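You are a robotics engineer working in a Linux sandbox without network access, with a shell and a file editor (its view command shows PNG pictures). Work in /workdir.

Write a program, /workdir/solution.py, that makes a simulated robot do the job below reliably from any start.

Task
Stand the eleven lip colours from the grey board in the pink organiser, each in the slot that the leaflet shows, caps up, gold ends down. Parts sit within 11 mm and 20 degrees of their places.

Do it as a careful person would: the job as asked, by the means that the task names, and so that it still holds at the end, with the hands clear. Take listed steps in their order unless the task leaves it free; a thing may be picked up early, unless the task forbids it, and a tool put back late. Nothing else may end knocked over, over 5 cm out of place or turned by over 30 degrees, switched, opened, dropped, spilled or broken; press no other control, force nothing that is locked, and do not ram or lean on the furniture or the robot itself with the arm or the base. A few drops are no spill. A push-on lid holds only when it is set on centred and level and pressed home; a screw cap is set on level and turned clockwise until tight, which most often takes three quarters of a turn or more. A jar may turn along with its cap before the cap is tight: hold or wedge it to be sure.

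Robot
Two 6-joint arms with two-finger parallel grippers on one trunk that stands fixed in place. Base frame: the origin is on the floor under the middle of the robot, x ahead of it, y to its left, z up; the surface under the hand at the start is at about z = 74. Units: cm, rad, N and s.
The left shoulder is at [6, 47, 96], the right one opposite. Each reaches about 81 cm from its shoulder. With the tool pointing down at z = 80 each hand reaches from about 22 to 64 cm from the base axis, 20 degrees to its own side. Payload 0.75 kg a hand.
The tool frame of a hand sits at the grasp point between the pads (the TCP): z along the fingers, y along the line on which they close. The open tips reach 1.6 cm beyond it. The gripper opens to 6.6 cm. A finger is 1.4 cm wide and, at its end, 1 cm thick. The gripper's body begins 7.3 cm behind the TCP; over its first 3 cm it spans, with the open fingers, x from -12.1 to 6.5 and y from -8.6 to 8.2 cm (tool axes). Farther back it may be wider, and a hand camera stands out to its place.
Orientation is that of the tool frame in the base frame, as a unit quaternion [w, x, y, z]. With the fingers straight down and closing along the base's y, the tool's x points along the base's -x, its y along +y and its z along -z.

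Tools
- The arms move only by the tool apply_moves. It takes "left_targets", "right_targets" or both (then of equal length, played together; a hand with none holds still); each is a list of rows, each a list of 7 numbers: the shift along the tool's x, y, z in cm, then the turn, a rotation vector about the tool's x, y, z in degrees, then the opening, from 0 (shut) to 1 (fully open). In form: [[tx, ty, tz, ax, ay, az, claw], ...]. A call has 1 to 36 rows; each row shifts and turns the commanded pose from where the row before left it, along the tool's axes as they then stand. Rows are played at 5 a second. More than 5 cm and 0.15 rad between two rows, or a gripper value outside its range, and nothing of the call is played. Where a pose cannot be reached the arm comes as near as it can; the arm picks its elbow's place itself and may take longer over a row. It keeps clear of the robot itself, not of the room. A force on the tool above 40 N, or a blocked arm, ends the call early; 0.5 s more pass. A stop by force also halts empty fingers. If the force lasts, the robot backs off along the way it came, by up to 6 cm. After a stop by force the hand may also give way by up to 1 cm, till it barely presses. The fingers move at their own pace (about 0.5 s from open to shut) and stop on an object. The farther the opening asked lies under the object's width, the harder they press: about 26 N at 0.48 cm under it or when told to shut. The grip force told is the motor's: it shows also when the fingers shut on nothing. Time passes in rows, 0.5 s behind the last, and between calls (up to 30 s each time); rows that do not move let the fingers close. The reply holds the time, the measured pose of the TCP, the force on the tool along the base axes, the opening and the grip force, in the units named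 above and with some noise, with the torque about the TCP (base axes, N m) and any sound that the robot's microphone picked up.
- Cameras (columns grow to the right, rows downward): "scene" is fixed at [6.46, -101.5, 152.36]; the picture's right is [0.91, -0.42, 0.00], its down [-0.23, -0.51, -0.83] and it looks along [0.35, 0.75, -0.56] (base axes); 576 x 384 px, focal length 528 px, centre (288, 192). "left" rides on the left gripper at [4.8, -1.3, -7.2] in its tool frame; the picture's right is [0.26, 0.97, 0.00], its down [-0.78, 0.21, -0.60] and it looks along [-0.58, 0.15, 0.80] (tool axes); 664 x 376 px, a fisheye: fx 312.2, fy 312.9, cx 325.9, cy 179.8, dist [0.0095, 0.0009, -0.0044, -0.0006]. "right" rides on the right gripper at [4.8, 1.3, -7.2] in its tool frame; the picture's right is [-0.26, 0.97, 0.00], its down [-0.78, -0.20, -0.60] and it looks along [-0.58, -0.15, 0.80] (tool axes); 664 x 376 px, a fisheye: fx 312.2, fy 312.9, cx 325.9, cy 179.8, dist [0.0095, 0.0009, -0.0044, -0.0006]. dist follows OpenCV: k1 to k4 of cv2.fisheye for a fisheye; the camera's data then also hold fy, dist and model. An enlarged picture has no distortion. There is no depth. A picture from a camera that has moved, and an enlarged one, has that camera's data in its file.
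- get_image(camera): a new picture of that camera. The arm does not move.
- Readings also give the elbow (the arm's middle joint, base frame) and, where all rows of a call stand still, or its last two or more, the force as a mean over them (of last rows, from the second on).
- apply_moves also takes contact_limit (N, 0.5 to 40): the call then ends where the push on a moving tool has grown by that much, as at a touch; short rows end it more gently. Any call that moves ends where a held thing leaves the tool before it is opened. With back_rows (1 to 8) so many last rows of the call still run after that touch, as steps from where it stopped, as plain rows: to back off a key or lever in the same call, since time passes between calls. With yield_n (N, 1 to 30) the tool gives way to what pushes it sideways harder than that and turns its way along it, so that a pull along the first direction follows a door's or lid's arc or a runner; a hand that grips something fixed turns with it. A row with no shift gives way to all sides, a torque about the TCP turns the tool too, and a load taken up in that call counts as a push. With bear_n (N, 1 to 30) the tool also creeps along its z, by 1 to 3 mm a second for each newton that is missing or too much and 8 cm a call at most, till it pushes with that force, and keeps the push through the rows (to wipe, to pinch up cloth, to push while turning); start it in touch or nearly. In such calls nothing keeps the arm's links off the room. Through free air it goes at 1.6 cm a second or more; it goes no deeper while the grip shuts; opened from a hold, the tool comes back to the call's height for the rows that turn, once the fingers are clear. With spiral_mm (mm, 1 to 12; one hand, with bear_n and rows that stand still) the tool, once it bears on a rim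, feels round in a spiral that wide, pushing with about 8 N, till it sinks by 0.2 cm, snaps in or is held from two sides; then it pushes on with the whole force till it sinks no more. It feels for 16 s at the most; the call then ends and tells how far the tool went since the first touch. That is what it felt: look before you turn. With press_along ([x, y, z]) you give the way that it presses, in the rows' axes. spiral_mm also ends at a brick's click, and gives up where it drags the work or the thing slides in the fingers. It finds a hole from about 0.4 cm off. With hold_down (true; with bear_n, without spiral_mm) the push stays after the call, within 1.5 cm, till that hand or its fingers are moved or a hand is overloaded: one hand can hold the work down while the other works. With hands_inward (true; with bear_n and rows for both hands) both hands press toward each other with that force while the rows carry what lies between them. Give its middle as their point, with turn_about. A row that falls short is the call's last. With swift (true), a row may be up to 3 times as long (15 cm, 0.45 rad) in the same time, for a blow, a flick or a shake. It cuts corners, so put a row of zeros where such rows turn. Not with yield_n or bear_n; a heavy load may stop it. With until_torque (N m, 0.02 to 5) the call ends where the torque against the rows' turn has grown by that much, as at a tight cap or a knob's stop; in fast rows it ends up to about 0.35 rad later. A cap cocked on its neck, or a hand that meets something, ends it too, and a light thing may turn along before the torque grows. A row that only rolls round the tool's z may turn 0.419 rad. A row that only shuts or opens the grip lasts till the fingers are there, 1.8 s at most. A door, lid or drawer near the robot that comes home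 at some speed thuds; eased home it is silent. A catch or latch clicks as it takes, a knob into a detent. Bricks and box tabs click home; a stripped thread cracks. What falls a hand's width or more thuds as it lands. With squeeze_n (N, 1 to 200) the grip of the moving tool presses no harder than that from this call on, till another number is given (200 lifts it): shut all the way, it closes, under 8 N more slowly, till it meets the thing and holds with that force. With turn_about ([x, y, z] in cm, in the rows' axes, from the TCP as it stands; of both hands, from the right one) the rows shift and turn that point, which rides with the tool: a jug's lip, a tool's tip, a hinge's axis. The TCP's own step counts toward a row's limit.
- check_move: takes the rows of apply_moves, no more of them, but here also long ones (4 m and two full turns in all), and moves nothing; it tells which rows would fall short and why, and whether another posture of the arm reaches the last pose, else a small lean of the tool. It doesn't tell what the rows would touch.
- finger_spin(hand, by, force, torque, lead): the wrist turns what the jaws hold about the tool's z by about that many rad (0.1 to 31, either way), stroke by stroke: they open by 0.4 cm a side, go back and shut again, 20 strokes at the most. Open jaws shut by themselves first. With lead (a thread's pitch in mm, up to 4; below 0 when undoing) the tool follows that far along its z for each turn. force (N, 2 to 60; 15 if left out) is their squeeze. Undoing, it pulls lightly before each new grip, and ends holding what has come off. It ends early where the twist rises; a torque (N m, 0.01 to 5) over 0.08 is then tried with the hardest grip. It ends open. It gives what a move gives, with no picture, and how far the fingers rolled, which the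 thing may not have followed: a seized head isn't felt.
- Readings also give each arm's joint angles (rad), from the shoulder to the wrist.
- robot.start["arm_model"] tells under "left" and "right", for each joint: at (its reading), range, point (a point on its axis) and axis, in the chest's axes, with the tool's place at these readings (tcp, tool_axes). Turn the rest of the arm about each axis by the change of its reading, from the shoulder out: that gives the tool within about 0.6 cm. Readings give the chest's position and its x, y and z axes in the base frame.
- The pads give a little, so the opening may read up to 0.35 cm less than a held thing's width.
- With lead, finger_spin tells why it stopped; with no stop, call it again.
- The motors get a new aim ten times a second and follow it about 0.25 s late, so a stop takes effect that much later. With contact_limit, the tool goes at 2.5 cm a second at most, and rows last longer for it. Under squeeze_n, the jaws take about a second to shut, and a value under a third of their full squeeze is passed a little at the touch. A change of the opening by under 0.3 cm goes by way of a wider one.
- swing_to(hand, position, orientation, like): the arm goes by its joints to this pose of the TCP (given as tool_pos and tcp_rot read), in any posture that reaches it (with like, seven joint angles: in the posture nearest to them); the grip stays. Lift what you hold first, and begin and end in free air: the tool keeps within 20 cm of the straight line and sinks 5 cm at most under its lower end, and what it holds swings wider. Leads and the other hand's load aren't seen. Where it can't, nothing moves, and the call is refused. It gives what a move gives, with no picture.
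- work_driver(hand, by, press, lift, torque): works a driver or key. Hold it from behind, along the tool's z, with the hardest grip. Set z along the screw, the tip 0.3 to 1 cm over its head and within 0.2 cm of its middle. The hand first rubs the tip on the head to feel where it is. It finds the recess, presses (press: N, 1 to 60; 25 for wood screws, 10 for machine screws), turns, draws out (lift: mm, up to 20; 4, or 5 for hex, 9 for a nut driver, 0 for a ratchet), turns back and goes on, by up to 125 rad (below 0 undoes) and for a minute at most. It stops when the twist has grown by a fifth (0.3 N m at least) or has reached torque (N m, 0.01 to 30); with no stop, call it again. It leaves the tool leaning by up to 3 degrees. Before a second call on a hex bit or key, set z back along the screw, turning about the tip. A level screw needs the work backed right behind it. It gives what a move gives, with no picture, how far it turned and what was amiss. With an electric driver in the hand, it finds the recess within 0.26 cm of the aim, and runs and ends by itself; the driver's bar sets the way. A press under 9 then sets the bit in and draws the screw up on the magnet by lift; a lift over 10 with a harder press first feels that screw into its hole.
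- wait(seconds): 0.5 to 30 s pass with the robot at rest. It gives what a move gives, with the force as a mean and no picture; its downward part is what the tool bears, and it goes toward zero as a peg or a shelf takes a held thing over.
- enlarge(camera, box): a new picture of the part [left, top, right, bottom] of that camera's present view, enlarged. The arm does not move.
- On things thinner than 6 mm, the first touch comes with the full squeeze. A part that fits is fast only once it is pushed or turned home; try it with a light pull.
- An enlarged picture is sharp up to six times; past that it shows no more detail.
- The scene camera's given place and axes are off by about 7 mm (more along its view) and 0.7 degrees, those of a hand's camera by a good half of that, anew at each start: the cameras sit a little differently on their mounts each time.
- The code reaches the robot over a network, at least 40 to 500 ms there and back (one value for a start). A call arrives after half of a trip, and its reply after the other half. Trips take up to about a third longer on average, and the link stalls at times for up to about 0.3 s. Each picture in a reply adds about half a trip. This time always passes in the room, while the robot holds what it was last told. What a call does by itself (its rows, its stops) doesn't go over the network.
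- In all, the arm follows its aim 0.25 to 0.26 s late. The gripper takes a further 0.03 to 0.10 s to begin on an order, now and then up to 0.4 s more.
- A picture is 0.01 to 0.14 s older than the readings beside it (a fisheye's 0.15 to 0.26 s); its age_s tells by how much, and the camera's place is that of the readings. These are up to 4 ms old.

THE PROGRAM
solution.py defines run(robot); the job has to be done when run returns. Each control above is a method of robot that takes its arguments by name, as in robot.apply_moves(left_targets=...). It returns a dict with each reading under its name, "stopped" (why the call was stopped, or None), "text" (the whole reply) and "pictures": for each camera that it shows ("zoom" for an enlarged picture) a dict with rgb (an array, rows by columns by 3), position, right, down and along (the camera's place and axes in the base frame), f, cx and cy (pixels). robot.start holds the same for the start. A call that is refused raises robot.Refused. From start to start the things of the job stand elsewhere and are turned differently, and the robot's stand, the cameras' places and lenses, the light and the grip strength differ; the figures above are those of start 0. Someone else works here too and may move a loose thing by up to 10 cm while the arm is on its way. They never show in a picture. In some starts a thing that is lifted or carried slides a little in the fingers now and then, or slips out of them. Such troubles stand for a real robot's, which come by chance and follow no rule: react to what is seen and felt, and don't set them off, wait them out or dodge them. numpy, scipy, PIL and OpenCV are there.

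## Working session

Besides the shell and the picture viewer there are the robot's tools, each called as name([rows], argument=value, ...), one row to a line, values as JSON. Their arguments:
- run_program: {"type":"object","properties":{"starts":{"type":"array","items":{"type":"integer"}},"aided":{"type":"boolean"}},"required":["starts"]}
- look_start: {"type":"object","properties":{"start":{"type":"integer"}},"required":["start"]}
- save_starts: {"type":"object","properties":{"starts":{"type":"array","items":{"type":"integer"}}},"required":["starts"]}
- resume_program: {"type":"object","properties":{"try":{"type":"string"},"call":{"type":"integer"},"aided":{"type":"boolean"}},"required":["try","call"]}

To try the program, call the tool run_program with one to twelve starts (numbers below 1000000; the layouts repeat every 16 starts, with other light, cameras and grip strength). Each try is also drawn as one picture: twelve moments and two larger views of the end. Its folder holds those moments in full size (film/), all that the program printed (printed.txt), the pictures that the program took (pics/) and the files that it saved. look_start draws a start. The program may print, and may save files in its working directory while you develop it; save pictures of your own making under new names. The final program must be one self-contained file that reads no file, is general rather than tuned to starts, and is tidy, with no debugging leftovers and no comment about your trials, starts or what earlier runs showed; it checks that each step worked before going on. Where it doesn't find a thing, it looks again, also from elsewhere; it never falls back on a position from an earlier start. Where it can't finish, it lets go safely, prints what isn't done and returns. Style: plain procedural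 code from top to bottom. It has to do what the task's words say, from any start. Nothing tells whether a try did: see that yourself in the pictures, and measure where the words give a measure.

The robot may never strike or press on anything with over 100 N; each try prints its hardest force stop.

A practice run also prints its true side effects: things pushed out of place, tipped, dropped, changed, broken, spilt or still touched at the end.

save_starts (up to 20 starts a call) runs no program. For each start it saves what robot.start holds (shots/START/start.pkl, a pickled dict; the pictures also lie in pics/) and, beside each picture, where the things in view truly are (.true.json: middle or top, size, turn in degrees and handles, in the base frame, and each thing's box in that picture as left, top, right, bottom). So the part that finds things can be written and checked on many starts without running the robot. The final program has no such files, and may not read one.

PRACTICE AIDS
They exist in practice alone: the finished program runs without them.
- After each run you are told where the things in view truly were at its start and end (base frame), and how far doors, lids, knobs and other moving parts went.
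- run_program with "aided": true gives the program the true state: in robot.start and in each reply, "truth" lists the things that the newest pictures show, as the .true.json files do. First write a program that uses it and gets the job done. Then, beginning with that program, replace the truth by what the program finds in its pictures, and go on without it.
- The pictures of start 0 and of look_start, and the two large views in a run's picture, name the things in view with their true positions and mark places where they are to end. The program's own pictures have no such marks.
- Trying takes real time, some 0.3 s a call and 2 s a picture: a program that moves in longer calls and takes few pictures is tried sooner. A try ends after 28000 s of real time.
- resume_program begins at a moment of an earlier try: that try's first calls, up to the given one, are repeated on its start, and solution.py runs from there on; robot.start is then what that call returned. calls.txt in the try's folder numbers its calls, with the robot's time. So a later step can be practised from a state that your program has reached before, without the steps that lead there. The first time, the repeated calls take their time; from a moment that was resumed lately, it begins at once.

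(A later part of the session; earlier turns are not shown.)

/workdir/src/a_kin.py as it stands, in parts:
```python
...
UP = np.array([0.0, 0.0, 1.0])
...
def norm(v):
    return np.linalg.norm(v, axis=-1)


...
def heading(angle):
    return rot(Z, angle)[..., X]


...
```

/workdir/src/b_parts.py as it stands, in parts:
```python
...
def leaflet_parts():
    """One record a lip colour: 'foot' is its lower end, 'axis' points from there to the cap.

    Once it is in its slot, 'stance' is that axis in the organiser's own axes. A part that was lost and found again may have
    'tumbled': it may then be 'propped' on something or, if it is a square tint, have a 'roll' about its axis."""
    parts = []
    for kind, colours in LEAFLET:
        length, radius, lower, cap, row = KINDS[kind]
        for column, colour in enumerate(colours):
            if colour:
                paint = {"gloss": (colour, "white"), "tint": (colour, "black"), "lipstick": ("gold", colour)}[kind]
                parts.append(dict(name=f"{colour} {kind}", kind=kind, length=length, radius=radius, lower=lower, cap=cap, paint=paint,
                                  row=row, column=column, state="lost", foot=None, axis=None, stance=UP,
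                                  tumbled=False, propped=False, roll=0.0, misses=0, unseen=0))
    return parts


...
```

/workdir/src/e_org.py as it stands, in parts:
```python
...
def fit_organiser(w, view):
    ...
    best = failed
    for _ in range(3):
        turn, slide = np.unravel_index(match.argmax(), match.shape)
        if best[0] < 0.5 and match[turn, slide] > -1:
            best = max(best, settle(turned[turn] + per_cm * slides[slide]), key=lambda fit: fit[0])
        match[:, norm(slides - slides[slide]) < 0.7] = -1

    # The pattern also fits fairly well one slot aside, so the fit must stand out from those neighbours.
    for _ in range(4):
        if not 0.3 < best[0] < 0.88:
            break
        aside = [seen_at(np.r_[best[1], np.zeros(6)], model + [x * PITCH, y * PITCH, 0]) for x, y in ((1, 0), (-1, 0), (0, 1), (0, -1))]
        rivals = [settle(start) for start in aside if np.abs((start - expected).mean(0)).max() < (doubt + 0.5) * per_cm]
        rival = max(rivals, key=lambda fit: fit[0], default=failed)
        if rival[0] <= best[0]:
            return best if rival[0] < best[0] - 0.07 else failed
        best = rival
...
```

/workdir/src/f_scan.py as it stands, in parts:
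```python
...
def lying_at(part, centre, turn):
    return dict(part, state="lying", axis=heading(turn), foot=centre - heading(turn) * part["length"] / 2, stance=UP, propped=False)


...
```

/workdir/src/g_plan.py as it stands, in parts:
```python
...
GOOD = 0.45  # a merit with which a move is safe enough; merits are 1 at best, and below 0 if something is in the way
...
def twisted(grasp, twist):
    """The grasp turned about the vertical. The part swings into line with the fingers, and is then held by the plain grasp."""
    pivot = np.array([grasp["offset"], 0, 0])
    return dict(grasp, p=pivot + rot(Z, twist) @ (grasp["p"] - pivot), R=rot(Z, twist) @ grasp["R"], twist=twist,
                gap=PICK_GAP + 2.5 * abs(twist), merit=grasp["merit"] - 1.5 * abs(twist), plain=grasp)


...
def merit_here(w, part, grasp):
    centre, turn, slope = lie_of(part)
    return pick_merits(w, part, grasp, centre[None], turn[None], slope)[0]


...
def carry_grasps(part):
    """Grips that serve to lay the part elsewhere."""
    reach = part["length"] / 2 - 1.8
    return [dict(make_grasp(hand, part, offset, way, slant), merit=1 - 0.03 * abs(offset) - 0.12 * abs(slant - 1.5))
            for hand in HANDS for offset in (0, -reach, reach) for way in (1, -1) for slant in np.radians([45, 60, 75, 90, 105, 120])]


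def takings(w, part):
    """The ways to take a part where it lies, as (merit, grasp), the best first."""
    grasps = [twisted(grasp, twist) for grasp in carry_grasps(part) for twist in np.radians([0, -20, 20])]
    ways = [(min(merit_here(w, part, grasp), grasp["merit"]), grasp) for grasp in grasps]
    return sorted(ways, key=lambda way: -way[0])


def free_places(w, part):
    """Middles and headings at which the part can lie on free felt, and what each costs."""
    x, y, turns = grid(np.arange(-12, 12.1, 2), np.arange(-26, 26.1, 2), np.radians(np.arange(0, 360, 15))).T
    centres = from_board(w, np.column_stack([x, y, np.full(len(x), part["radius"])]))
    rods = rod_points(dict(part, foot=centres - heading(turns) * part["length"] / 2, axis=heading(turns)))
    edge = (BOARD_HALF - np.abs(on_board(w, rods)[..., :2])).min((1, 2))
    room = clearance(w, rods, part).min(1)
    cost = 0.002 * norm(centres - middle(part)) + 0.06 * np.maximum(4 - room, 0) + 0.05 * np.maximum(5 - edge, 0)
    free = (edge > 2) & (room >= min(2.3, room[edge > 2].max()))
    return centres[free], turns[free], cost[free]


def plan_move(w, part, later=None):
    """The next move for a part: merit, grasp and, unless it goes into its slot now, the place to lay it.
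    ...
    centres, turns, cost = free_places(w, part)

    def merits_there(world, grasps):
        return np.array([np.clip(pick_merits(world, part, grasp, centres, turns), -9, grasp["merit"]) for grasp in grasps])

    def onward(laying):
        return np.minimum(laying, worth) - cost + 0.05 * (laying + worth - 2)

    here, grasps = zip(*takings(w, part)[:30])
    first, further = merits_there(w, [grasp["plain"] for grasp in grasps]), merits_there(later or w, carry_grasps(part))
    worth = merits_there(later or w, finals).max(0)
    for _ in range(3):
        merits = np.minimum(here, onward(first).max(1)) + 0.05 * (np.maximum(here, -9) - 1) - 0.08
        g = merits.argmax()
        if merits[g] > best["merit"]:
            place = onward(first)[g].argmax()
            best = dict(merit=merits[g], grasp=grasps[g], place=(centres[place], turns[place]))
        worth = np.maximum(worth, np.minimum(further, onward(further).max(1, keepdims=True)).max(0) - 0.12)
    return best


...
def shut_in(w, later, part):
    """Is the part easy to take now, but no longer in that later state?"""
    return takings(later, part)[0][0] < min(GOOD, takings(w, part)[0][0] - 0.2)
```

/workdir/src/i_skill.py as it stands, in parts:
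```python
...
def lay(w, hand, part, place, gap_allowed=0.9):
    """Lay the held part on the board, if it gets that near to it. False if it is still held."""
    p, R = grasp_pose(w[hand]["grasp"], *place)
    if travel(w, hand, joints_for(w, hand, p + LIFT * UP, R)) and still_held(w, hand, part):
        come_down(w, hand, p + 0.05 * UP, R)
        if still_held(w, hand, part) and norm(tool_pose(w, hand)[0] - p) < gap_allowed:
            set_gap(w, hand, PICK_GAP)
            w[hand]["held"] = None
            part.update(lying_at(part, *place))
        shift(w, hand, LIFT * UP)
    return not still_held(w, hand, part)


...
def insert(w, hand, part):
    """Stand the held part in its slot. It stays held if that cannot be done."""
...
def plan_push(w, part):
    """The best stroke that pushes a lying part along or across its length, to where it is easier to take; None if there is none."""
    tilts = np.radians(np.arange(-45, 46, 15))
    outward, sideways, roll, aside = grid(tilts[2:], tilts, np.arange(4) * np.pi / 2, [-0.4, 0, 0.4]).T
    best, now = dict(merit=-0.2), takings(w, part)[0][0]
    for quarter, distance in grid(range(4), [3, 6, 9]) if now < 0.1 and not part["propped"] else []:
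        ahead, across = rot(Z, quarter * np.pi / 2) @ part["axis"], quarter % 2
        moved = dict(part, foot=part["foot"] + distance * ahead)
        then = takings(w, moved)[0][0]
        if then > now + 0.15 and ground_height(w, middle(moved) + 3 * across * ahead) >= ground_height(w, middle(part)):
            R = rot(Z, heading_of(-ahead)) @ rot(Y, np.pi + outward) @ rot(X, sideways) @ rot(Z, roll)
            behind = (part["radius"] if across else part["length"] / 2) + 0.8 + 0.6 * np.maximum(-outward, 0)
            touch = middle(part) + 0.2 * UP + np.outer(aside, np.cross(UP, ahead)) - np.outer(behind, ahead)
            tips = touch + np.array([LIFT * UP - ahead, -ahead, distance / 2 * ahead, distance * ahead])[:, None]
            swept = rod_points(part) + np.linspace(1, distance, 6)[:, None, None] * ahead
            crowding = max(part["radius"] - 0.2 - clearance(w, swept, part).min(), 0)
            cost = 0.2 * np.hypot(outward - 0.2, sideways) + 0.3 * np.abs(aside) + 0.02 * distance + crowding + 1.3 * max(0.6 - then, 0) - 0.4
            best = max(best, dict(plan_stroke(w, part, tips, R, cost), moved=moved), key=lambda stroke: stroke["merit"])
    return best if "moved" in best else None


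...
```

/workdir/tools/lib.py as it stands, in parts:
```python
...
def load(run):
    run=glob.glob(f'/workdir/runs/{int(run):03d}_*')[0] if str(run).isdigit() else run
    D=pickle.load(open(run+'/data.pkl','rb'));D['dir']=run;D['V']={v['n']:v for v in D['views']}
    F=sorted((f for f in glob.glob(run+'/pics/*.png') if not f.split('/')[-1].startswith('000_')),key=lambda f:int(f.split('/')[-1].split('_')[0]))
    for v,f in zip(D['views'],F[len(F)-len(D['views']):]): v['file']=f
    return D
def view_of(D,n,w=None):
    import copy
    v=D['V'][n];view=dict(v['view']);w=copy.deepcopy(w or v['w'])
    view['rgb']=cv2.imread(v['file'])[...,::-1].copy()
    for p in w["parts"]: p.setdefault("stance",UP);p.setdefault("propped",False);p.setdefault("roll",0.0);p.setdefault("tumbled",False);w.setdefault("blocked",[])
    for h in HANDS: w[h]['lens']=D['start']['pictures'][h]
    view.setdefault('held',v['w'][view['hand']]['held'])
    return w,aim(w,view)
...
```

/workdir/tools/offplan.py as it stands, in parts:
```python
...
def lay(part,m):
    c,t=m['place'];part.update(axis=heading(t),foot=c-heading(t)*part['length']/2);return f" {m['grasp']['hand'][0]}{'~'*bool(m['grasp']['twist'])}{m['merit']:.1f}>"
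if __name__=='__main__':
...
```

```bash
cd /workdir && cp -r src old/src_020 && python - <<'E'
import re
p='src/g_plan.py';s=open(p).read()
s=s.replace('''def takings(w, part):
    """The ways to take a part where it lies, as (merit, grasp), the best first."""
    grasps = [twisted(grasp, twist) for grasp in carry_grasps(part) for twist in np.radians([0, -20, 20])]
    ways = [(min(merit_here(w, part, grasp), grasp["merit"]), grasp) for grasp in grasps]
    return sorted(ways, key=lambda way: -way[0])
''','''def takings(w, part):
    """The carrying grips, each twisted as suits the part where it lies, and their merits there."""
    def merit(grasp):
        return min(merit_here(w, part, grasp), grasp["merit"])

    grasps = [max((twisted(grasp, twist) for twist in np.radians([0, -20, 20])), key=merit) for grasp in carry_grasps(part)]
    return grasps, np.array([merit(grasp) for grasp in grasps])


def ease(w, part):
    """The merit of the best way to take a part where it lies."""
    return takings(w, part)[1].max()
''')
s=s.replace('''    free = (edge > 2) & (room >= min(2.3, room[edge > 2].max()))
''','''    for centre, turn in part["laid"]:  # no going round in circles
        cost += 0.3 * ((norm(centres - centre) < 3) & (np.cos(turns - turn) > 0.9))
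    free = (edge > 2) & (room >= min(2.3, room[edge > 2].max()))
''')
s=s.replace('''    here, grasps = zip(*takings(w, part)[:30])
    first, further = merits_there(w, [grasp["plain"] for grasp in grasps]), merits_there(later or w, carry_grasps(part))
    worth = merits_there(later or w, finals).max(0)
    for _ in range(3):
        merits = np.minimum(here, onward(first).max(1)) + 0.05 * (np.maximum(here, -9) - 1) - 0.08
''','''    grasps, here = takings(w, part)
    first = merits_there(w, carry_grasps(part))
    further = merits_there(later, carry_grasps(part)) if later else first
    worth = merits_there(later or w, finals).max(0)
    for _ in range(3):
        merits = np.minimum(here, onward(first).max(1)) + 0.05 * (np.maximum(here, -9) - 1) - 0.08 - 0.03 * len(part["laid"])
''')
s=s.replace("return takings(later, part)[0][0] < min(GOOD, takings(w, part)[0][0] - 0.2)","return ease(later, part) < min(GOOD, ease(w, part) - 0.2)")
open(p,'w').write(s)
p='src/i_skill.py';s=open(p).read()
s=s.replace("takings(w, part)[0][0]","ease(w, part)").replace("takings(w, moved)[0][0]","ease(w, moved)")
s=s.replace("part.update(lying_at(part, *place))\n","part.update(lying_at(part, *place), laid=part[\"laid\"] + [place])\n")
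open(p,'w').write(s)
p='src/b_parts.py';s=open(p).read()
s=s.replace("roll=0.0, misses=0, unseen=0))","roll=0.0, laid=[], misses=0, unseen=0))")
open(p,'w').write(s)
p='tools/lib.py';s=open(p).read()
s=s.replace('p.setdefault("stance",UP);','p.setdefault("stance",UP);p.setdefault("laid",[]);')
open(p,'w').write(s)
p='tools/offplan.py';s=open(p).read()
s=s.replace("foot=c-heading(t)*part['length']/2)","foot=c-heading(t)*part['length']/2,laid=part['laid']+[m['place']])").replace("range(4):","range(7):")
open(p,'w').write(s)
E
grep -n "takings" src/* tools/*.py dev/*.py; cat src/d_cam.py src/e_org.py
```

```text
src/g_plan.py:108:def takings(w, part):
src/g_plan.py:119:    return takings(w, part)[1].max()
src/g_plan.py:161:    grasps, here = takings(w, part)
tools/pusheval.py:7:        print(d[-7:],p['name'],'now',round(takings(w,p)[0][0],2),f'{t:.1f}s',s and (round(s['merit'],2),s['hand'],(s['p'][-1]-s['p'][1]).round(1),s['R'][:,2].round(2),'then',round(takings(w,s['moved'])[0][0],2), round(plan_move(w,s['moved'])['merit'],2)))


# ---------------------------------------------------------------- cameras
def camera_mount(hand):
    return np.array([4.83, 1.28 * SIDE[hand], -7.235])


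def picture_axes(picture):
    return np.column_stack([picture[name] for name in ("right", "down", "along")])


def camera_pose(w, hand, q, errors=None):
    """Where the hand's camera truly is at these joint readings."""
    errors = w["estimate"][ARM_ERRORS[hand]] if errors is None else errors
    p, R = forward(hand, q + errors[:6])
    return p + R @ (camera_mount(hand) + errors[9:12]), R @ w[hand]["camera_axes"] @ rot_vec(errors[6:9])


def aim(w, view):
    view["position"], view["axes"] = camera_pose(w, view["hand"], view["q"])
    return view


def pixels(lens, local):
    """Pixels of points given in the camera's axes."""
    sideways, depth = local[..., :2], local[..., 2:]
    if lens.get("model") != "fisheye":
        return sideways / np.maximum(depth, 0.1) * lens["f"] + [lens["cx"], lens["cy"]]
    radius = norm(sideways)[..., None] + 1e-9
    angle = np.arctan2(radius, depth)
    bent = angle * np.polyval([*lens["dist"][::-1], 1], np.minimum(angle, 1.3) ** 2)
    return sideways / radius * bent * [lens["f"], lens["fy"]] + [lens["cx"], lens["cy"]]


def project(view, points):
    return pixels(view, (points - view["position"]) @ view["axes"])


def take_view(w, hand, part=None):
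    """A picture from the hand's camera; with a part, enlarged round it."""
    arm = w[hand]
    time.sleep(0.3)  # a picture is older than its readings, so the arm must have been still for a while
    if part is None:
        picture = w["robot"].get_image(camera=hand)["pictures"][hand]
    else:
        position, axes = camera_pose(w, hand, arm["q"])
        size = np.array(arm["lens"]["rgb"].shape[1::-1])
        around = (rod_points(part)[:, None] - position) @ axes + (3 if part["state"] == "standing" else 2) * heading(np.arange(8) * np.pi / 4)
        at = np.clip(pixels(arm["lens"], around).reshape(-1, 2), 0, size)
        half = int(np.clip(np.ptp(at, axis=0).max() / 2, 70, size[1] // 2))
        centre = np.clip((at.min(0) + at.max(0)) / 2, half, size - half).astype(int)
        picture = w["robot"].enlarge(camera=hand, box=np.r_[centre - half, centre + half].tolist())["pictures"]["zoom"]
    R = picture_axes(picture) @ arm["camera_axes"].T
    arm["q"] = inverse(hand, picture["position"] - arm["camera_offset"] - R @ camera_mount(hand), R)
    return aim(w, dict(picture, hand=hand, q=arm["q"], gap=arm["gap"], held=arm["held"]))


def sample(image, at):
    """The image at these pixels; not a number outside it."""
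    flat = at.reshape(len(at), -1, 2).astype(np.float32)
    values = cv2.remap(image, flat, None, cv2.INTER_LINEAR, borderValue=(np.nan,) * 3)
    return values.reshape(at.shape[:-1] + image.shape[2:])


def in_picture(view, points, margin=4):
    at = project(view, points)
    return np.all((at > margin) & (at < np.array(view["rgb"].shape[1::-1]) - margin), -1)


def behind_fingers(w, view, points):
    """Which points the hand's own fingers hide from its camera."""
    p, R = tool_pose(w, view["hand"], view["q"])
    eye, local = (view["position"] - p) @ R, (points - p) @ R
    ray = unit(local - eye)
    hidden = ray[..., Z] < 0.2
    for z in np.r_[np.arange(-7.4, -4.6, 0.25), np.arange(-4.4, 1.9, 0.6)]:
        way = (z - eye[Z]) / np.maximum(ray[..., Z], 1e-3)
        x, y = eye[X] + way * ray[..., X], np.abs(eye[Y] + way * ray[..., Y]) - view["gap"] / 2
        low, high, thick = finger_section(z)
        hidden |= (way > 0) & (local[..., Z] > z) & (x > low - 0.1) & (x < high + 0.15) & (y > 0.14) & (y < (thick + 0.1 if z > -4.5 else 6))
    return hidden


def behind_things(w, view, points, but=None):
    """Which points the organiser or a part hides from the camera."""
    ray = points[:, None] + unit(view["position"] - points)[:, None] * np.arange(0.7, 14, 0.6)[:, None]
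    hidden = organiser_distance(w, ray).min(1) < -0.05
    parts = parts_that_are(w, "lying") + parts_that_are(w, "standing")
    if view["held"]:
        parts.append(carried(view["held"], *tool_pose(w, view["hand"], view["q"])))
    for part in parts:
        if not (but and part["name"] == but["name"]):
            hidden |= rod_distance(ray, part).min(1) < (0.35 if part["state"] == "standing" else 0.1)
    return hidden


def shown(w, view, points, but=None):
    return in_picture(view, points) & ~behind_fingers(w, view, points) & ~behind_things(w, view, points, but)


def viewpoints(w, hand, point, distance, tilts):
    """Joint readings that aim the camera at the point from this distance, and the cost of each."""
    tilt, bearing, roll = np.radians(grid(tilts, np.arange(0, 360, 45), np.arange(0, 360, 30))).T
    past_fingers = rot(X, np.radians(-22 if w[hand]["held"] else -12))
    R = rot(Z, bearing) @ rot(Y, np.pi - tilt) @ rot(Z, roll) @ past_fingers @ w[hand]["camera_axes"].T
    p = point - distance * (rot(Z, bearing) @ rot(Y, np.pi - tilt))[..., Z] - R @ camera_mount(hand)
    cost = strain(hand, p, R) + tilt
    q, cost = joints_for(w, hand, p, R)[cost < np.inf], cost[cost < np.inf]
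    free = room_round(w, hand, q) > 3
    return q[free], cost[free]


def look_at(w, hand, point, distance, like=None, tilts=(0, 15, 30, 45)):
    """A picture of the point from above, from a posture like the given or the present one; None if there is none."""
    use(w, hand)
    if not w[hand]["held"] and w[hand]["opening"] < 1:
        set_gap(w, hand, FULL_OPENING)
    q, cost = viewpoints(w, hand, point, distance, tilts)
    if not len(q):
        return None
    unlike = 0.1 * np.abs(q - w[hand]["q"]).max(1) if like is None else 0.6 * norm((q - like) * [2, 2, 2, 0.6, 1, 0.6])
    return take_view(w, hand) if travel(w, hand, q[np.argmin(cost + unlike)]) else None


def top_view(view, image, height, area, scale):
    """The image as seen from above on a level plane over the area (x0, y0, x1, y1); rows go along x. Also the points."""
    x, y = np.arange(area[0], area[2], 1 / scale), np.arange(area[1], area[3], 1 / scale)
    points = grid(x, y, [height]).reshape(len(x), len(y), 3)
    return sample(image, project(view, points)), points


def blur(image, sigma):
    return cv2.GaussianBlur(image, (0, 0), sigma)


# ---------------------------------------------------------------- finding the organiser, and calibrating against it
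WORK_AREA = (22, -42, 74, 38)
ARM_DOUBT = np.r_[np.radians([0.8, 0.8, 0.8, 3, 3, 3, 0.5, 0.5, 0.5]), 0.5, 0.4, 0.7]
ARM_DRIFT = np.r_[np.radians([0.02, 0.02, 0.02, 0.05, 0.05, 0.05]), np.zeros(6)]
VIEW_DOUBT = np.r_[np.radians([0.12] * 3), [0.025] * 3]  # of a single picture's pose


def rim_model():
    """Points on the middle of the organiser's rims, with the direction of the rim at each and its row."""
    shares = (0.23, 0.41, 0.59, 0.77)
    rims = [((i - 2 + t) * PITCH, (j - 1.5) * PITCH, RIM[min(j, 2)], 1, 0, 0) for j in range(4) for i in range(4) for t in shares]
    rims += [((i - 2) * PITCH, (j - 1.5 + t) * PITCH, RIM[j], 0, 1, 0) for j in range(3) for i in range(5) for t in shares]
    return np.hsplit(np.array(rims), 2)


RIM_POINTS, RIM_WAYS = rim_model()


def log_brightness(view):
    return np.log(view["rgb"].astype(np.float32).mean(2) + 10)


def ridge_image(brightness, per_cm):
    """High on thin bright bands, such as the rims."""
    return np.clip(blur(brightness, 0.13 * per_cm) - blur(brightness, 0.42 * per_cm), -0.15, 0.15)


def find_rims(view, brightness, points, ways, reach):
    """Pixel of the rim near each point, searched across it; the direction across; and how plain the rim is there."""
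    at = project(view, points)
    along = project(view, points + 0.2 * ways) - at
    across = unit(along)[:, ::-1] * [-1, 1]
    half = np.abs(((project(view, points + WALL / 2 * np.cross(UP, ways)) - at) * across).sum(1))[:, None]
    steps = np.arange(-reach, reach + 0.01, 0.5)

    def level(offset):
        centre = at[:, None] + (steps + offset)[..., None] * across[:, None]
        return np.mean([sample(brightness, centre + k * along[:, None]) for k in (-1, -0.5, 0, 0.5, 1)], 0)

    rise, fall = level(1.2 - half) - level(-1.2 - half), level(half - 1.2) - level(half + 1.2)
    offset, strength = peaks(np.minimum(rise, fall) + 0.3 * (rise + fall), steps)
    return at + offset[:, None] * across, across, strength


def peaks(scores, steps):
    """Place and height of the maximum in each row of scores."""
    scores = np.nan_to_num(scores)
    rows, best = np.arange(len(scores)), np.argmax(scores[:, 1:-1], 1) + 1
    before, top, after = scores[rows, best - 1], scores[rows, best], scores[rows, best + 1]
    return steps[best] + (steps[1] - steps[0]) * np.clip((before - after) / (2 * (before - 2 * top + after) - 1e-9), -1, 1), top


def open_rims(w, view):
    """The points of the rims that a view should show, and the rim's direction at each; in the organiser's axes."""
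    seen = shown(w, view, placed(RIM_POINTS, *organiser_pose(w)))
    return RIM_POINTS[seen], RIM_WAYS[seen]


def rims_in_place(w, view):
    """Are the few rims that a close view shows where they are expected?"""
    (model, ways), (place, R) = open_rims(w, view), organiser_pose(w)
    if len(model) < 6:
        return True
    reach = 0.3 * view["f"] / norm(place + 4.5 * UP - view["position"])
    return np.mean(find_rims(view, blur(log_brightness(view), 0.8), placed(model, place, R), ways @ R.T, reach)[2] > 0.1) > 0.58


def supposing(w, estimate):
    """The organiser and the parts in it as they would stand with another estimate."""
    trial = dict(w, estimate=estimate)
    return dict(trial, parts=[stood(trial, part) for part in parts_that_are(w, "standing")])


def dot_votes(w, view):
    """How many more of the coloured dots on the standing parts a view shows in their places than it misses."""
    parts = [part for part in parts_that_are(w, "standing") if part["kind"] != "lipstick" and shown(w, view, top(part)[None], part)[0]]
    if not parts:
        return 0
    near = grid(*[np.linspace(-0.8, 0.8, 9)] * 2, [0])
    colours = sample(colours_of(w, view), project(view, np.array([top(part) + near for part in parts])))
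    hues = np.array([PAINTS[part["paint"][0]][:2] for part in parts])[:, None]
    least_depth = np.where(colours[..., 2] > 0.4, 0.12, 0.45)  # glare makes a dot pale
    alike = ((unit(colours[..., :2]) * unit(hues)).sum(2) > 0.975) & (norm(colours[..., :2]) > least_depth * norm(hues))
    return np.where(alike.mean(1) > 0.08, 1, -1).sum()


def fit_organiser(w, view):
    """Fit the estimate to the rims in a view. Gives (score, estimate, covariance).

    The score is the share of the rims in view that were found, raised or lowered by the dots on the standing parts."""
    hand = view["hand"]
    mean = np.r_[w["estimate"], np.zeros(6)]
    covariance = np.diag(np.r_[np.zeros(28), VIEW_DOUBT ** 2])
    covariance[:28, :28] = w["covariance"]

    def posed(x):
        position, axes = camera_pose(w, hand, view["q"], x[ARM_ERRORS[hand]])
        camera = dict(view, position=position + x[31:34], axes=axes @ rot_vec(x[28:31]))
        return camera, x[ORGANISER][:3], rot(Z, x[ORGANISER][3])

    def seen_at(x, points):
        camera, place, R = posed(x)
        return project(camera, placed(points, place, R))

    model, ways = open_rims(w, aim(w, view))
    failed = (0, w["estimate"], w["covariance"])
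    if len(model) < 20:
        return failed
    per_cm = norm(seen_at(mean, model + 0.1 * ways) - seen_at(mean, model)).mean() / 0.1
    brightness = log_brightness(view)
    smooth = blur(brightness, 0.8)

    def settle(start):
        x, spread = robust_fit(lambda x: (seen_at(x, model[::5]) - start[::5]).ravel(), mean, mean, covariance, 0.1 * per_cm, 1e3)
        for reach in np.array([0.6, 0.4, 0.25, 0.15]) * per_cm:
            camera, place, R = posed(x)
            found, across, strength = find_rims(camera, smooth, placed(model, place, R), ways @ R.T, max(reach, 2.5))
            plain = strength > 0.06
            if plain.sum() < 12:
                return failed

            def miss(x):
                return ((seen_at(x, model[plain]) - found[plain]) * across[plain]).sum(1)

            x, spread = robust_fit(miss, x, mean, covariance, 0.05 * per_cm, reach / 5)
        hits = np.zeros(len(model), bool)
        hits[plain] = np.abs(miss(x)) < max(0.8, 0.05 * per_cm)
        share = min(hits[ways[:, axis] == 1].sum() / (np.sum(ways[:, axis] == 1) + 2) for axis in (X, Y))
        return share * np.clip(1 + dot_votes(supposing(w, x[:28]), posed(x)[0]) / 4, 0.6, 2), x[:28], spread[:28, :28]

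    # Slide and turn the whole pattern over the picture, as far as the estimate is in doubt.
    expected = seen_at(mean, model)
    slope = np.array([(seen_at(mean + step, model[:1]) - expected[:1])[0] / 1e-4 for step in 1e-4 * np.eye(34)])
    doubt = np.clip(3 * np.sqrt(np.diag(slope.T @ covariance @ slope).max()) / per_cm, 0.9, 6)
    slides = grid(*[np.arange(-doubt, doubt + 0.01, 0.15)] * 2)
    turned = [seen_at(mean, model @ rot(Z, turn)) for turn in np.radians(np.arange(-4, 5) * min(2.5, doubt))]
    ridges = ridge_image(brightness, per_cm)
    match = np.array([np.nan_to_num(sample(ridges, pattern + per_cm * slides[:, None])).mean(1) for pattern in turned])
    best = failed
    for _ in range(3):
        turn, slide = np.unravel_index(match.argmax(), match.shape)
        if best[0] < 0.5 and match[turn, slide] > -1:
            best = max(best, settle(turned[turn] + per_cm * slides[slide]), key=lambda fit: fit[0])
        match[:, norm(slides - slides[slide]) < 0.7] = -1

    # The pattern also fits fairly well one slot aside, so the fit must stand out from those neighbours.
    for _ in range(4):
        if not 0.3 < best[0] < 0.88:
            break
        aside = [seen_at(np.r_[best[1], np.zeros(6)], model + [x * PITCH, y * PITCH, 0]) for x, y in ((1, 0), (-1, 0), (0, 1), (0, -1))]
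        rivals = [settle(start) for start in aside if np.abs((start - expected).mean(0)).max() < (doubt + 0.5) * per_cm]
        rival = max(rivals, key=lambda fit: fit[0], default=failed)
        if rival[0] <= best[0]:
            return best if rival[0] < best[0] - 0.07 else failed
        best = rival
    return best


def accept(w, view, estimate, covariance):
    w["estimate"], w["covariance"] = estimate, covariance
    aim(w, view)
    for part in w["parts"]:
        if part["state"] == "standing":
            part.update(stood(w, part))


def sight_organiser(w, view, may_have_moved=0.01, enough=0.55):
    """Improve the estimate with a view of the organiser. False if it is not seen where it is expected."""
    drift = np.zeros(28)
    drift[ARM_ERRORS[view["hand"]]] = ARM_DRIFT
    drift[ORGANISER] = may_have_moved * np.array([1, 1, 0, 0.15])
    w["covariance"] = w["covariance"] + np.diag(drift ** 2)
    score, estimate, covariance = fit_organiser(w, view)
    if score > enough:
        accept(w, view, estimate, covariance)
    return score > enough


def search_organiser(w, view):
    """Look for the pattern of rims all over a view, in every heading. True if it is found."""
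    scale, half = 5, 38
    brightness = log_brightness(view)
    ridges = []
    for height in RIM:
        plan, points = top_view(view, brightness, board_height(w) + height, WORK_AREA, scale)
        ridges.append(np.nan_to_num(ridge_image(plan, 1.3 * scale)))
    guesses = []
    for turn in np.radians(np.arange(0, 360, 5)):
        match = 0
        for height, image in zip(RIM, ridges):
            cells = np.round(RIM_POINTS[RIM_POINTS[:, Z] == height] @ rot(Z, -turn) * scale).astype(int) + half
            pattern = np.zeros((2 * half + 1,) * 2, np.float32)
            pattern[cells[:, X], cells[:, Y]] = 1
            match = match + cv2.filter2D(image, -1, pattern, borderType=cv2.BORDER_CONSTANT)
        guesses.append((match.max(), *points.reshape(-1, 3)[match.argmax(), :2], turn))
    guesses = [guess for i, guess in enumerate(guesses) if guess[0] >= max(guesses[i - 1][0], guesses[(i + 1) % len(guesses)][0])]
    covariance = w["covariance"].copy()
    loose = [24, 25, 27]
    covariance[loose, :] = covariance[:, loose] = 0
    covariance[loose, loose] = 4, 4, 0.03
    fits = []
    for _, x, y, turn in sorted(guesses, reverse=True)[:4]:
        trial = supposing(w, np.r_[w["estimate"][:24], x, y, board_height(w), turn])
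        fits.append(fit_organiser(dict(trial, covariance=covariance), view))
        if fits[-1][0] > 0.8:
            break
    score, estimate, covariance = max(fits, key=lambda fit: fit[0])
    if score > 0.65:
        accept(w, view, estimate, covariance)
    return score > 0.65


def check_organiser(w, view):
    """Find the organiser in a view that should show all of it, though someone may have moved it. True if that worked."""
    return sight_organiser(w, view, 0.15, 0.8) or search_organiser(w, view) or sight_organiser(w, view, enough=0.42)


def locate_organiser(w):
    """Find the organiser afresh, from one place after another, and confirm it from above. True if that worked."""
    for hand, x, y in (("right", 45, -5), ("left", 45, 3), ("right", 45, -17), ("left", 45, 15), ("right", 36, -5), ("left", 54, 0)):
        view = look_at(w, hand, np.array([x, y, board_height(w) + 4]), 31)
        if view and search_organiser(w, view):
            view = look_at(w, hand, organiser_pose(w)[0] + 4.5 * UP, 25)
            if view and search_organiser(w, view):
                return True
    return False


def calibrate(w, hand):
    """Sight the organiser from postures as unlike each other as may be. Gives the views in which that worked."""
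    use(w, hand)
    visited, views = [], []
    for distance in (25, 19, 23, 18, 22, 18, 21, 19, 24, 20, 25, 27, 29, 31):
        q, cost = viewpoints(w, hand, organiser_pose(w)[0] + 4.5 * UP, distance, (0, 20, 35, 48) if views else (0, 20, 30))
        if len(q) and len(views) < 7:
            novelty = np.min([norm((q - old) * [2, 2, 2, 1, 2, 0.6]) for old in visited], 0) if visited else -cost
            visited.append(q[np.argmax(novelty - 0.25 * np.abs(q - w[hand]["q"]).max(1) - 0.3 * cost)])
            travel(w, hand, visited[-1])
            view = take_view(w, hand)
            if sight_organiser(w, view, enough=0.78) or search_organiser(w, view):
                views.append(view)
    return views
```

```bash
cd /workdir && cat src/f_rod.py src/f_scan.py
```

```text
# ---------------------------------------------------------------- measuring one part by its outline
DOT_RADIUS = 0.6  # of the coloured dot on the cap of a gloss or a tint
ANY_SIDE = np.array([0.6, 0.7, 0.4])


def rod_axes(part, side=ANY_SIDE):
    """The part's own axes: x as near to the side as may be, z toward the cap."""
    y = unit(np.cross(part["axis"], side))
    return np.column_stack([np.cross(y, part["axis"]), y, part["axis"]])


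def girdle(part, height, radius, square=True):
    """Points round the part at a height, in its own axes."""
    ways = heading(np.linspace(0, 2 * np.pi, 32, endpoint=False))
    if square and part["kind"] == "tint":
        ways = ways / (np.abs(ways @ rot(Z, part["roll"])) ** 3).sum(1, keepdims=True) ** (1 / 3)
    return ways * radius + height * UP


def rod_edges(part, eye):
    """Points on the edges that show from the eye, and the edge's direction at each; all in the part's own axes."""
    length, radius = part["length"], part["radius"]
    profile = [(0, 0.08), (0.08, 0)] + [(length - 0.35 * (1 - np.sin(a)), 0.35 * (1 - np.cos(a))) for a in np.linspace(0, np.pi / 2, 4)]
    skin = np.vstack([girdle(part, height, radius - inset) for height, inset in profile])
    seen = (skin - eye) @ rod_axes(dict(axis=unit(length / 2 * UP - eye)))
    flat = seen[:, :2] / seen[:, 2:]
    hull = cv2.convexHull(flat.astype(np.float32), returnPoints=False)[:, 0]
    hull = np.r_[hull, hull[0]]
    way = np.r_[0, np.cumsum(norm(np.diff(flat[hull], axis=0)))]
    lines = [np.column_stack([np.interp(np.linspace(0, way[-1], 65), way, skin[hull, i]) for i in range(3)])]
    for height in {part["lower"], part["cap"]}:
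        ring = girdle(part, height, radius)
        lines.append(np.roll(ring, 16 - np.argmax(unit(ring * [1, 1, 0]) @ eye), 0)[11:22])
    if eye[Z] > length + 1 and part["kind"] != "lipstick":
        dot = girdle(part, length, DOT_RADIUS, square=False)
        lines.append(np.vstack([dot, dot[0]])[::2] * [1.02, 1.02, 1])
    return np.vstack([(line[1:] + line[:-1]) / 2 for line in lines]), np.vstack([unit(np.diff(line, axis=0)) for line in lines])


def edge_image(rgb, sigma):
    """Edges as vectors at twice their angle, with a length from 0 (none) to 1 (plain)."""
    smooth = blur(np.log(rgb.astype(np.float32) + 25), sigma)
    dx, dy = (cv2.Sobel(smooth, -1, *order) * sigma / 8 for order in ((1, 0), (0, 1)))
    edges = np.dstack([(dx * dx - dy * dy).sum(2), 2 * (dx * dy).sum(2)])
    size = norm(edges)[..., None] + 1e-9
    return edges / (size + 0.05 * np.sqrt(size))


def apartness(at, reach):
    """For each set of pixels, a weight for each: 1 if it is alone, less where several crowd on the same edge."""
    x, y = np.moveaxis((at / reach).astype(np.float32), 2, 0)
    return 1 / np.maximum(1 - (x[:, None] - x[..., None]) ** 2 - (y[:, None] - y[..., None]) ** 2, 0).sum(2)


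def fit_outline(w, view, part, side, doubt, trust):
    """The part as it best fits the edges in a view, and how well (0 to 1).

    The doubt is how far it may be from where it is thought to be: along its own x, y and z, and tilted about x and y.
    The greater the trust, the plainer a change must be to be believed."""
    pivot = {"held": part["length"] - GRIP_BELOW_TOP, "lying": part["length"] / 2, "standing": SLOT_DEPTH / 2}[part["state"]] * UP
    axes = rod_axes(part, side)
    centre = part["foot"] + axes @ pivot
    per_cm = view["f"] / norm(centre - view["position"])
    edges = edge_image(view["rgb"], max(1.0, 0.025 * per_cm))
    random = np.random.default_rng(0)

    def posed(x):
        R = axes @ rot(X, x[..., 3]) @ rot(Y, x[..., 4])
        return centre + x[..., :3] @ axes.T - R @ pivot, R

    best = np.zeros((1, 5))
    for spread, count, keep, haze in ((1, 5000, 60, 0.09), (0.2, 3000, 30, 0.06), (0.1, 1500, 15, 0.035), (0.05, 800, 6, 0.02),
                                      (0.025, 400, 3, 0.012), (0.012, 300, 1, 0.012)):
        foot, R = posed(best[0])
        model, ways = rod_edges(part, (view["position"] - foot) @ R)
        points = placed(model, foot, R)
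        seen = shown(w, view, points, part)
        if seen.sum() < 20:
            return part, 0
        along = project(view, points + 0.1 * ways @ R.T) - project(view, points)
        angle = 2 * np.arctan2(along[seen, X], -along[seen, Y])
        steps = np.maximum(spread * doubt, np.minimum(doubt, 2.5 * spread * np.array([0.3, 0.3, 0.6, 0.06, 0.06])))
        x = np.vstack([best, np.resize(best, (count, 5)) + random.triangular(-1, 0, 1, (count, 5)) * 1.3 * steps])
        at = project(view, placed(model[seen], *posed(x)))
        found = np.nan_to_num(sample(blur(edges, haze * per_cm), at))
        plain = found[..., 0] * np.cos(angle) + found[..., 1] * np.sin(angle)
        weights = np.vstack([apartness(some, 0.25 * per_cm) for some in np.array_split(at, count // 100)])
        quality = (plain * weights).sum(1) / weights.sum(1)
        merit = quality * np.sqrt(weights.sum(1)) * (1 + (4 * x / doubt) ** 2).prod(1) ** -trust
        order = np.argsort(-merit)[:keep]
        best = x[order]
    foot, R = posed(best[0])
    return dict(part, foot=foot, axis=R[:, Z]), quality[order[0]]


def fit_rod(w, view, part, side, doubt, trust=0.015):
    """As fit_outline, with the best of all rolls that the part may have."""
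    rolls = np.radians([0, 22.5, -22.5, 45]) if part["kind"] == "tint" and part["tumbled"] else [0.0]
    return max((fit_outline(w, view, dict(part, roll=roll), side, doubt, trust) for roll in rolls), key=lambda fit: fit[1])


# ---------------------------------------------------------------- finding the board and the parts on it
# Colours against the felt's, as logarithms: red over green, blue over green, brightness.
PAINTS = {"red": (0.9, 0, -0.2), "yellow": (0.22, -1.12, 0), "purple": (0.42, 0.57, -0.05), "green": (-0.6, -0.47, -0.2),
          "blue": (-0.39, 0.44, -0.1), "orange": (0.55, -0.5, 0.1), "pink": (0.5, 0.2, 0.38), "teal": (-0.66, -0.06, 0.17),
          "brown": (0.39, -0.24, -0.4), "gold": (0.17, -0.5, 0.25), "white": (0.02, -0.06, 0.62), "black": (0.03, -0.02, -0.7)}


def colours_of(w, view):
    """The picture in the terms of PAINTS."""
    red, green, blue = np.moveaxis(np.log(blur(view["rgb"].astype(np.float32), 0.8) + 6), 2, 0)
    return np.dstack([red - green, blue - green, (red + green + blue) / 3]) - w[view["hand"]]["felt"]


def likeness(colours, paint):
    """How like the paint each colour is, from 0 to 1; it may be somewhat paler or deeper, lighter or darker."""
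    hue, brightness = np.array(PAINTS[paint][:2], np.float32), PAINTS[paint][2]
    depth = np.clip(colours[..., :2] @ hue / (hue @ hue), 0.75, 1.35)[..., None]
    lighter = np.clip(colours[..., 2] - brightness, -9 * (paint != "black"), 9 * (paint != "white"))
    miss = (norm(colours[..., :2] - depth * hue) / (0.06 + 0.07 * norm(hue))) ** 2 + (np.maximum(np.abs(lighter) - 0.25, 0) / 0.13) ** 2
    return np.nan_to_num(np.exp(-miss / 2)).astype(np.float32)


def board_view(w, view, height, area, scale):
    """The colours as seen from above, blank where the hand or the organiser is in the way or the view is too flat."""
    fingers = placed(finger_points(view["gap"]), *tool_pose(w, view["hand"], view["q"])).reshape(-1, 6, 2, 3)
    shapes = [fingers[i:i + 2, :, side].reshape(-1, 3) for i in range(len(fingers) - 1) for side in (0, 1)]
    for row, rim in enumerate(RIM):
        corners = grid([-5.6, 5.6], (row - 1) * PITCH + np.array([-1.55, 1.55]), [0, rim])
        shapes.append(placed(corners, *organiser_pose(w)))
    shapes += [part["foot"] + np.vstack([girdle(part, 0, 1), girdle(part, part["length"], 1.6)])
               for part in w["parts"] if part["state"] == "standing"]
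    colours = colours_of(w, view)
    for shape in shapes:
        cv2.fillConvexPoly(colours, cv2.convexHull(project(view, shape).astype(np.int32)), (np.nan,) * 3)
    plan, points = top_view(view, colours, board_height(w) + height, area, scale)
    ray = unit(points - view["position"])
    plan[(ray[..., Z] > -0.5) | (ray @ view["axes"][:, Z] < 0.55)] = np.nan
    return plan, points


def learn_felt(w, hand, views):
    """Take the felt's colour from round the organiser, where all that is not felt is wood, and so less blue."""
    w[hand]["felt"] = np.zeros(3, np.float32)
    x, y, _ = organiser_pose(w)[0]
    colours = np.vstack([board_view(w, view, 0, (x - 10, y - 14, x + 10, y + 14), 2)[0].reshape(-1, 3) for view in views])
    colours = colours[np.isfinite(colours[:, 0])]
    colours = colours[np.argsort(colours[:, 1] - colours[:, 0])][len(colours) * 2 // 5:len(colours) * 9 // 10]
    w[hand]["felt"] = np.median(colours, 0)


def fit_board(w, views):
    """Lay the board's rectangle over as much felt and as little wood as may be."""
    scale, area, evidence = 2, (20, -58, 78, 48), 0
    for view in views:
        plan, points = board_view(w, view, 0, area, scale)
        felt = (norm(plan[..., :2]) < 0.09) & (np.abs(plan[..., 2]) < 0.4)
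        wood = (plan[..., 1] - plan[..., 0] < -0.2) & (plan[..., 2] > 0.1)
        evidence = evidence + felt - wood.astype(np.float32)
    evidence = np.clip(evidence, -1, 1)
    offsets = grid(*[np.arange(-34 * scale, 34 * scale + 1) / scale] * 2, [0])
    fits = []
    for turn in np.radians(np.arange(-12, 12.1, 1)):
        inside = np.clip((BOARD_HALF - np.abs(offsets @ rot(Z, turn))[:, :2]).min(1) + 0.5, 0, 1).reshape(68 * scale + 1, -1)
        match = cv2.filter2D(evidence, -1, (inside / inside.sum()).astype(np.float32), borderType=cv2.BORDER_CONSTANT)
        fits.append((match.max(), *points.reshape(-1, 3)[match.argmax(), :2], turn))
    w["board"] = np.array(max(fits)[1:])


def lying_at(part, centre, turn):
    return dict(part, state="lying", axis=heading(turn), foot=centre - heading(turn) * part["length"] / 2, stance=UP, propped=False)


def fit_lying(w, view, part, doubt):
    """As fit_rod, for a part that lies level or, with its height and slope in doubt too, is propped on something."""
    side = np.cross(UP, part["axis"])
    best = (part, 0)
    if not part["propped"]:
        fit, quality = fit_rod(w, view, part, side, doubt)
        best = (lying_at(fit, middle(fit), heading_of(fit["axis"])), quality)
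    if part["propped"] or (part["tumbled"] and best[1] < 0.55):
        fit, quality = fit_rod(w, view, dict(part, propped=True), side, np.maximum(doubt, [0.7, 0.7, 0.9, 0.18, 0.2]))
        if quality > max(best[1] + 0.05, 0.5):
            best = (fit, quality)
    return best


def match_parts(w, view):
    """For each lost part, how much the likeliest place in a view looks like it, and the part lying there."""
    scale, (x, y, _) = 3, view["position"]
    plan, points = board_view(w, view, 1, (x - 30, y - 30, x + 30, y + 30), scale)
    shade = cv2.medianBlur(np.clip(128 + 100 * np.nan_to_num(plan[..., 2]), 0, 255).astype(np.uint8), 23)
    plan[..., 2] -= 0.8 * np.minimum(shade / np.float32(100) - 1.28, 0.15)
    plan[on_board(w, points)[..., X] > BOARD_HALF[X] + 14] = np.nan
    for part in parts_that_are(w, "lying"):
        plan[rod_distance(points, part) < 0.3] = np.nan
    parts = parts_that_are(w, "lost")
    maps = {paint: likeness(plan, paint) for part in parts for paint in part["paint"]}
    offsets = grid(*[np.arange(-7 * scale, 7 * scale + 1) / scale] * 2, [0]).reshape(14 * scale + 1, -1, 3)

    def stands_out(paint, turn, start, end):
        along, across, _ = np.moveaxis(offsets @ rot(Z, turn), 2, 0)
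        outside = np.maximum(np.abs(along - (start + end) / 2) - (end - start) / 2, np.abs(across) - 0.85)
        core, fringe = np.clip(-3 * outside, 0, 1), np.clip(1.5 - 3 * np.abs(outside - 0.8), 0, 1)
        stencil = (core / core.sum() - 1.2 * fringe / fringe.sum()).astype(np.float32)
        return np.maximum(cv2.filter2D(maps[paint], -1, stencil, borderType=cv2.BORDER_CONSTANT), 0)

    matches = []
    for part in parts:
        half, fits = part["length"] / 2, []
        for turn in np.radians(np.arange(0, 360, 9)):
            match = stands_out(part["paint"][0], turn, -half, part["lower"] - half) * stands_out(part["paint"][1], turn, part["cap"] - half, half)
            fits.append((np.sqrt(match.max()), turn, *points.reshape(-1, 3)[match.argmax()]))
        score, turn, *centre = max(fits)
        centre[Z] = ground_height(w, np.array(centre)) + part["radius"]
        matches.append((score, part, lying_at(part, np.array(centre), turn)))
    return sorted(matches, key=lambda match: -match[0])


def relief(w, part, points):
    """The height at which a ball as thick as the part would rest, over each of these points."""
    heights = board_height(w) + part["radius"] + np.arange(0, 7, 0.2)
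    touches = clearance(w, points[..., None, :] + np.outer(heights, UP), part) < part["radius"] - 0.1
    return np.maximum((touches * heights).max(-1) + 0.1, ground_height(w, points) + part["radius"]).astype(np.float32)


def match_propped(w, view, part):
    """How much the likeliest place in a view looks like the part resting on other things, and the part lying there."""
    scale, corner = 2.5, view["position"] * [1, 1, 0] - [24, 24, 0]
    cells = corner + grid(*[np.arange(48 * scale) / scale] * 2, [0]).reshape(int(48 * scale), -1, 3)
    heights = relief(w, part, cells)
    props = cells[(heights > board_height(w) + 2) & (ground_height(w, cells) == board_height(w))]
    if not len(props):
        return 0, dict(part, propped=True)
    maps = [likeness(colours_of(w, view), paint) for paint in part["paint"]]
    half, slopes = part["length"] / 2, np.radians(np.arange(-48, 49, 4))
    along = np.r_[np.linspace(0.6, part["lower"] - 0.5, 5), np.linspace(part["cap"] + 0.5, 2 * half - 0.6, 5)] - half
    random = np.random.default_rng(0)
    turns = random.uniform(0, 2 * np.pi, 30000)
    places = random.choice(props, len(turns)) + random.uniform(-half, half, (len(turns), 1)) * heading(turns)
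    for spread in (1.2, 0.6, 0.3, 0):
        # Of all slopes, the part takes the one that brings its middle lowest.
        reach = along[:, None] * heading(turns)[:, None]
        rests = np.array([(np.nan_to_num(sample(heights, scale * (places[:, None] + np.cos(slope) * reach - corner)[..., 1::-1]))
                           - np.sin(slope) * along).max(1) for slope in slopes])
        centres, axes = places + np.outer(rests.min(0), UP), (rot(Z, turns) @ rot(Y, -slopes[rests.argmin(0)]))[..., X]
        side = unit(np.cross(axes, view["position"] - centres))
        scores = centres[:, Z] > ground_height(w, centres) + part["radius"] + 0.25
        for image, stretch in zip(maps, np.split(along, 2)):
            points = centres[:, None] + stretch[:, None] * axes[:, None]
            seen = [np.nan_to_num(sample(image, project(view, points + off * side[:, None]))).mean(1) for off in (-0.5, 0.5, -1.6, 1.6)]
            scores = scores * np.sqrt(np.maximum(seen[0] + seen[1] - 0.8 * (seen[2] + seen[3]), 0.02) / 2)
        best = np.tile(np.argsort(-scores)[:40], 100)
        places = places[best] + spread * random.normal(0, [0.7, 0.7, 0], (len(best), 3))
        turns = turns[best] + spread * random.normal(0, 0.2, len(best))
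    return scores[best[0]], dict(part, state="lying", foot=centres[best[0]] - half * axes[best[0]], axis=axes[best[0]], stance=UP, propped=True)


def paint_match(w, view, part):
    """How well the colours along a lying part are its own, from 0 to 1; None if the view does not show enough of it."""
    toward = unit(view["position"] - middle(part))
    side = unit(np.cross(part["axis"], toward))
    if toward[Z] < 0.5 or abs(toward @ part["axis"]) > 0.8:
        return None
    colours = colours_of(w, view)
    around = (rod_points(part)[:, None] + np.outer([-3, -2.2, 2.2, 3], side)).reshape(-1, 1, 3)
    shade = np.median(np.nan_to_num(sample(colours, project(view, around))[..., 2]))
    match = 1
    for paint, (start, end) in zip(part["paint"], ((0, part["lower"]), (part["cap"], part["length"]))):
        along, across = grid(np.linspace(start + 0.4, end - 0.4, 10), np.linspace(-0.55, 0.55, 5)).T
        points = part["foot"] + np.outer(along, part["axis"]) + np.outer(across, side) + 0.75 * np.cross(side, part["axis"])
        seen = shown(w, view, points, part)
        if seen.mean() < 0.8:
            return None
        match *= likeness(sample(colours, project(view, points[seen, None])) - [0, 0, 0.8 * min(shade, 0.15)], paint).mean()
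    return np.sqrt(match)


def scan(w, view):
    """Note which lying parts a view no longer shows where they were, and which lost ones it shows. Gives doubtful places."""
    for part in parts_that_are(w, "lying"):
        match = paint_match(w, view, part)
        if match is not None and match < 0.12:
            part["state"] = "lost"
    doubtful = []
    for score, part, guess in match_parts(w, view) if parts_that_are(w, "lost") else []:
        free = all(rod_distance(rod_points(guess), other).min() > 0 for other in parts_that_are(w, "lying"))
        guesses = [(score * free, guess)] + ([match_propped(w, view, part)] if part["foot"] is not None else [])
        best = 0.3
        for score, guess in guesses:
            fit, quality = fit_lying(w, view, guess, np.array([0.5, 0.1, 0.7, 0.01, 0.3])) if score > 0.25 else (guess, 0)
            if quality > best and (paint_match(w, view, fit) or 0) > 0.42:
                best = quality + 0.03
                part.update(fit, tumbled=part["foot"] is not None)
            elif score > 0.33:
                doubtful.append((part, middle(guess)))
    return doubtful


def look_from_either_hand(w, point, distance):
    for hand in HANDS if point[Y] < w["board"][1] else HANDS[::-1]:
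        view = look_at(w, hand, point, distance)
        if view:
            return view


def find_parts(w, wanted):
    """Look from place after place, the likeliest first, till these parts are found. False if one stays lost."""
    spots = list(from_board(w, np.vstack([grid([-7, 7], [-20, 0, 20], [1]), grid([-15, 0, 15], [-30, -10, 10, 30], [1])])))
    hints = [(part, middle(part)) for part in wanted if part["foot"] is not None]
    visited = []
    while any(part["state"] == "lost" for part in wanted) and spots:
        hints = [(part, at) for part, at in hints if part["state"] == "lost" and all(norm((at - old)[:2]) > 3 for old in visited)]
        if hints:
            point = np.r_[hints.pop(0)[1][:2], board_height(w) + 1]
        else:
            point = spots.pop(int(np.argmin(norm(np.array(spots) - visited[0]))) if visited and len(spots) <= 12 else 0)
        visited.append(point)
        view = look_from_either_hand(w, point, 25)
        if view:
            hints += scan(w, view)
    return all(part["state"] != "lost" for part in wanted)
```

```bash
cd /workdir && cat > /tmp/d68.py <<'E'
import sys;sys.path.insert(0,'/workdir/tools')
from lib import *
D=load('/workdir/runs/020_start68')
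w,_=view_of(D,411)
part=[p for p in w['parts'] if p['name']=='white lipstick'][0]
for k in range(6):
    t=time.time();m=plan_move(w,part);print(round(m['merit'],2),m['grasp']['hand'],np.degrees(m['grasp']['slant']),m['place'],time.time()-t)
    if not m['place']:break
    part.update(lying_at(part,*m['place']),laid=part['laid']+[m['place']])
E
python /tmp/d68.py
export OMP_NUM_THREADS=1 OPENBLAS_NUM_THREADS=1; (timeout 1500 python tools/offplan.py 0 1 2 3 4 5 6 7 > /tmp/op_a.txt 2>&1 &) ; (timeout 1500 python tools/offplan.py 8 9 10 11 12 13 14 15 > /tmp/op_b.txt 2>&1 &) ; sleep 520; cat /tmp/op_a.txt /tmp/op_b.txt
```

```text
0.56 right 90.0 (array([ 43.24, -25.28,  75.69]), np.float64(5.759586531581287)) 5.905160903930664
0.67 right 45.0 (array([54.07, -1.64, 75.69]), np.float64(1.5707963267948966)) 4.857138395309448
0.87 left 45.0 None 0.14645147323608398
0 24s n=3 bro[L1.0 s55 b-10]
1 30s n=5 
2 32s n=7 EARLY pin.0> yel[l.4>.6> L.9 s75 b-50] pin[l.0> r.2> R.4 s45 b90 l11 d1.3] ora[L.3 s75 b-82 l11 d1.3]
3 29s n=5 pur[L1.0 s55 b-100] bro[l.9> R1.0 s55 b-10]
4 26s n=5 red[R.9 s65 b-100] blu[r.1> L.2 s45 b82 l11 d1.3] ora[L.1 s65 b82 l11 d1.3] pin[l.4> L.6 s45 b8 l6 d1.3]
5 29s n=9 gre[R1.0 s55 b-10] pur[L.9 s55 b-110] ora[l.4>.5> R.6 s45 b0 l6 d1.3] bro[l.6>.6> R.9 s45 b-10]
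6 29s n=4 pin[r.4> L.5 s45 b-8 l6 d1.3]
7 26s n=7 
8 30s n=4 bro[R.8 s55 b-10]
9 35s n=5 yel[l.4> L.7 s75 b-90] pin[r~.3> R.6 s45 b0 l6 d1.3]
10 26s n=5 pin[l~.2> R.3 s55 b-82 l11 d1.3] ora[l.4> R.5 s55 b-90 l11 d1.3] bro[L.2 s65 b100 l11 d1.3]
11 25s n=7 pin[l.4>.5> L.7 s45 b0 l6 d1.3]
12 29s n=4 blu[r.1> L.2 s45 b82 l11 d1.3]
13 30s n=7 yel[l.3> R.8 s55 b40] pin[l~.3>.5> R.6 s45 b0 l6 d1.3] ora[l.4> L.4 s55 b-90 l11 d1.3]
14 25s n=4 bro[L1.0 s65 b-10]
15 28s n=6 
```

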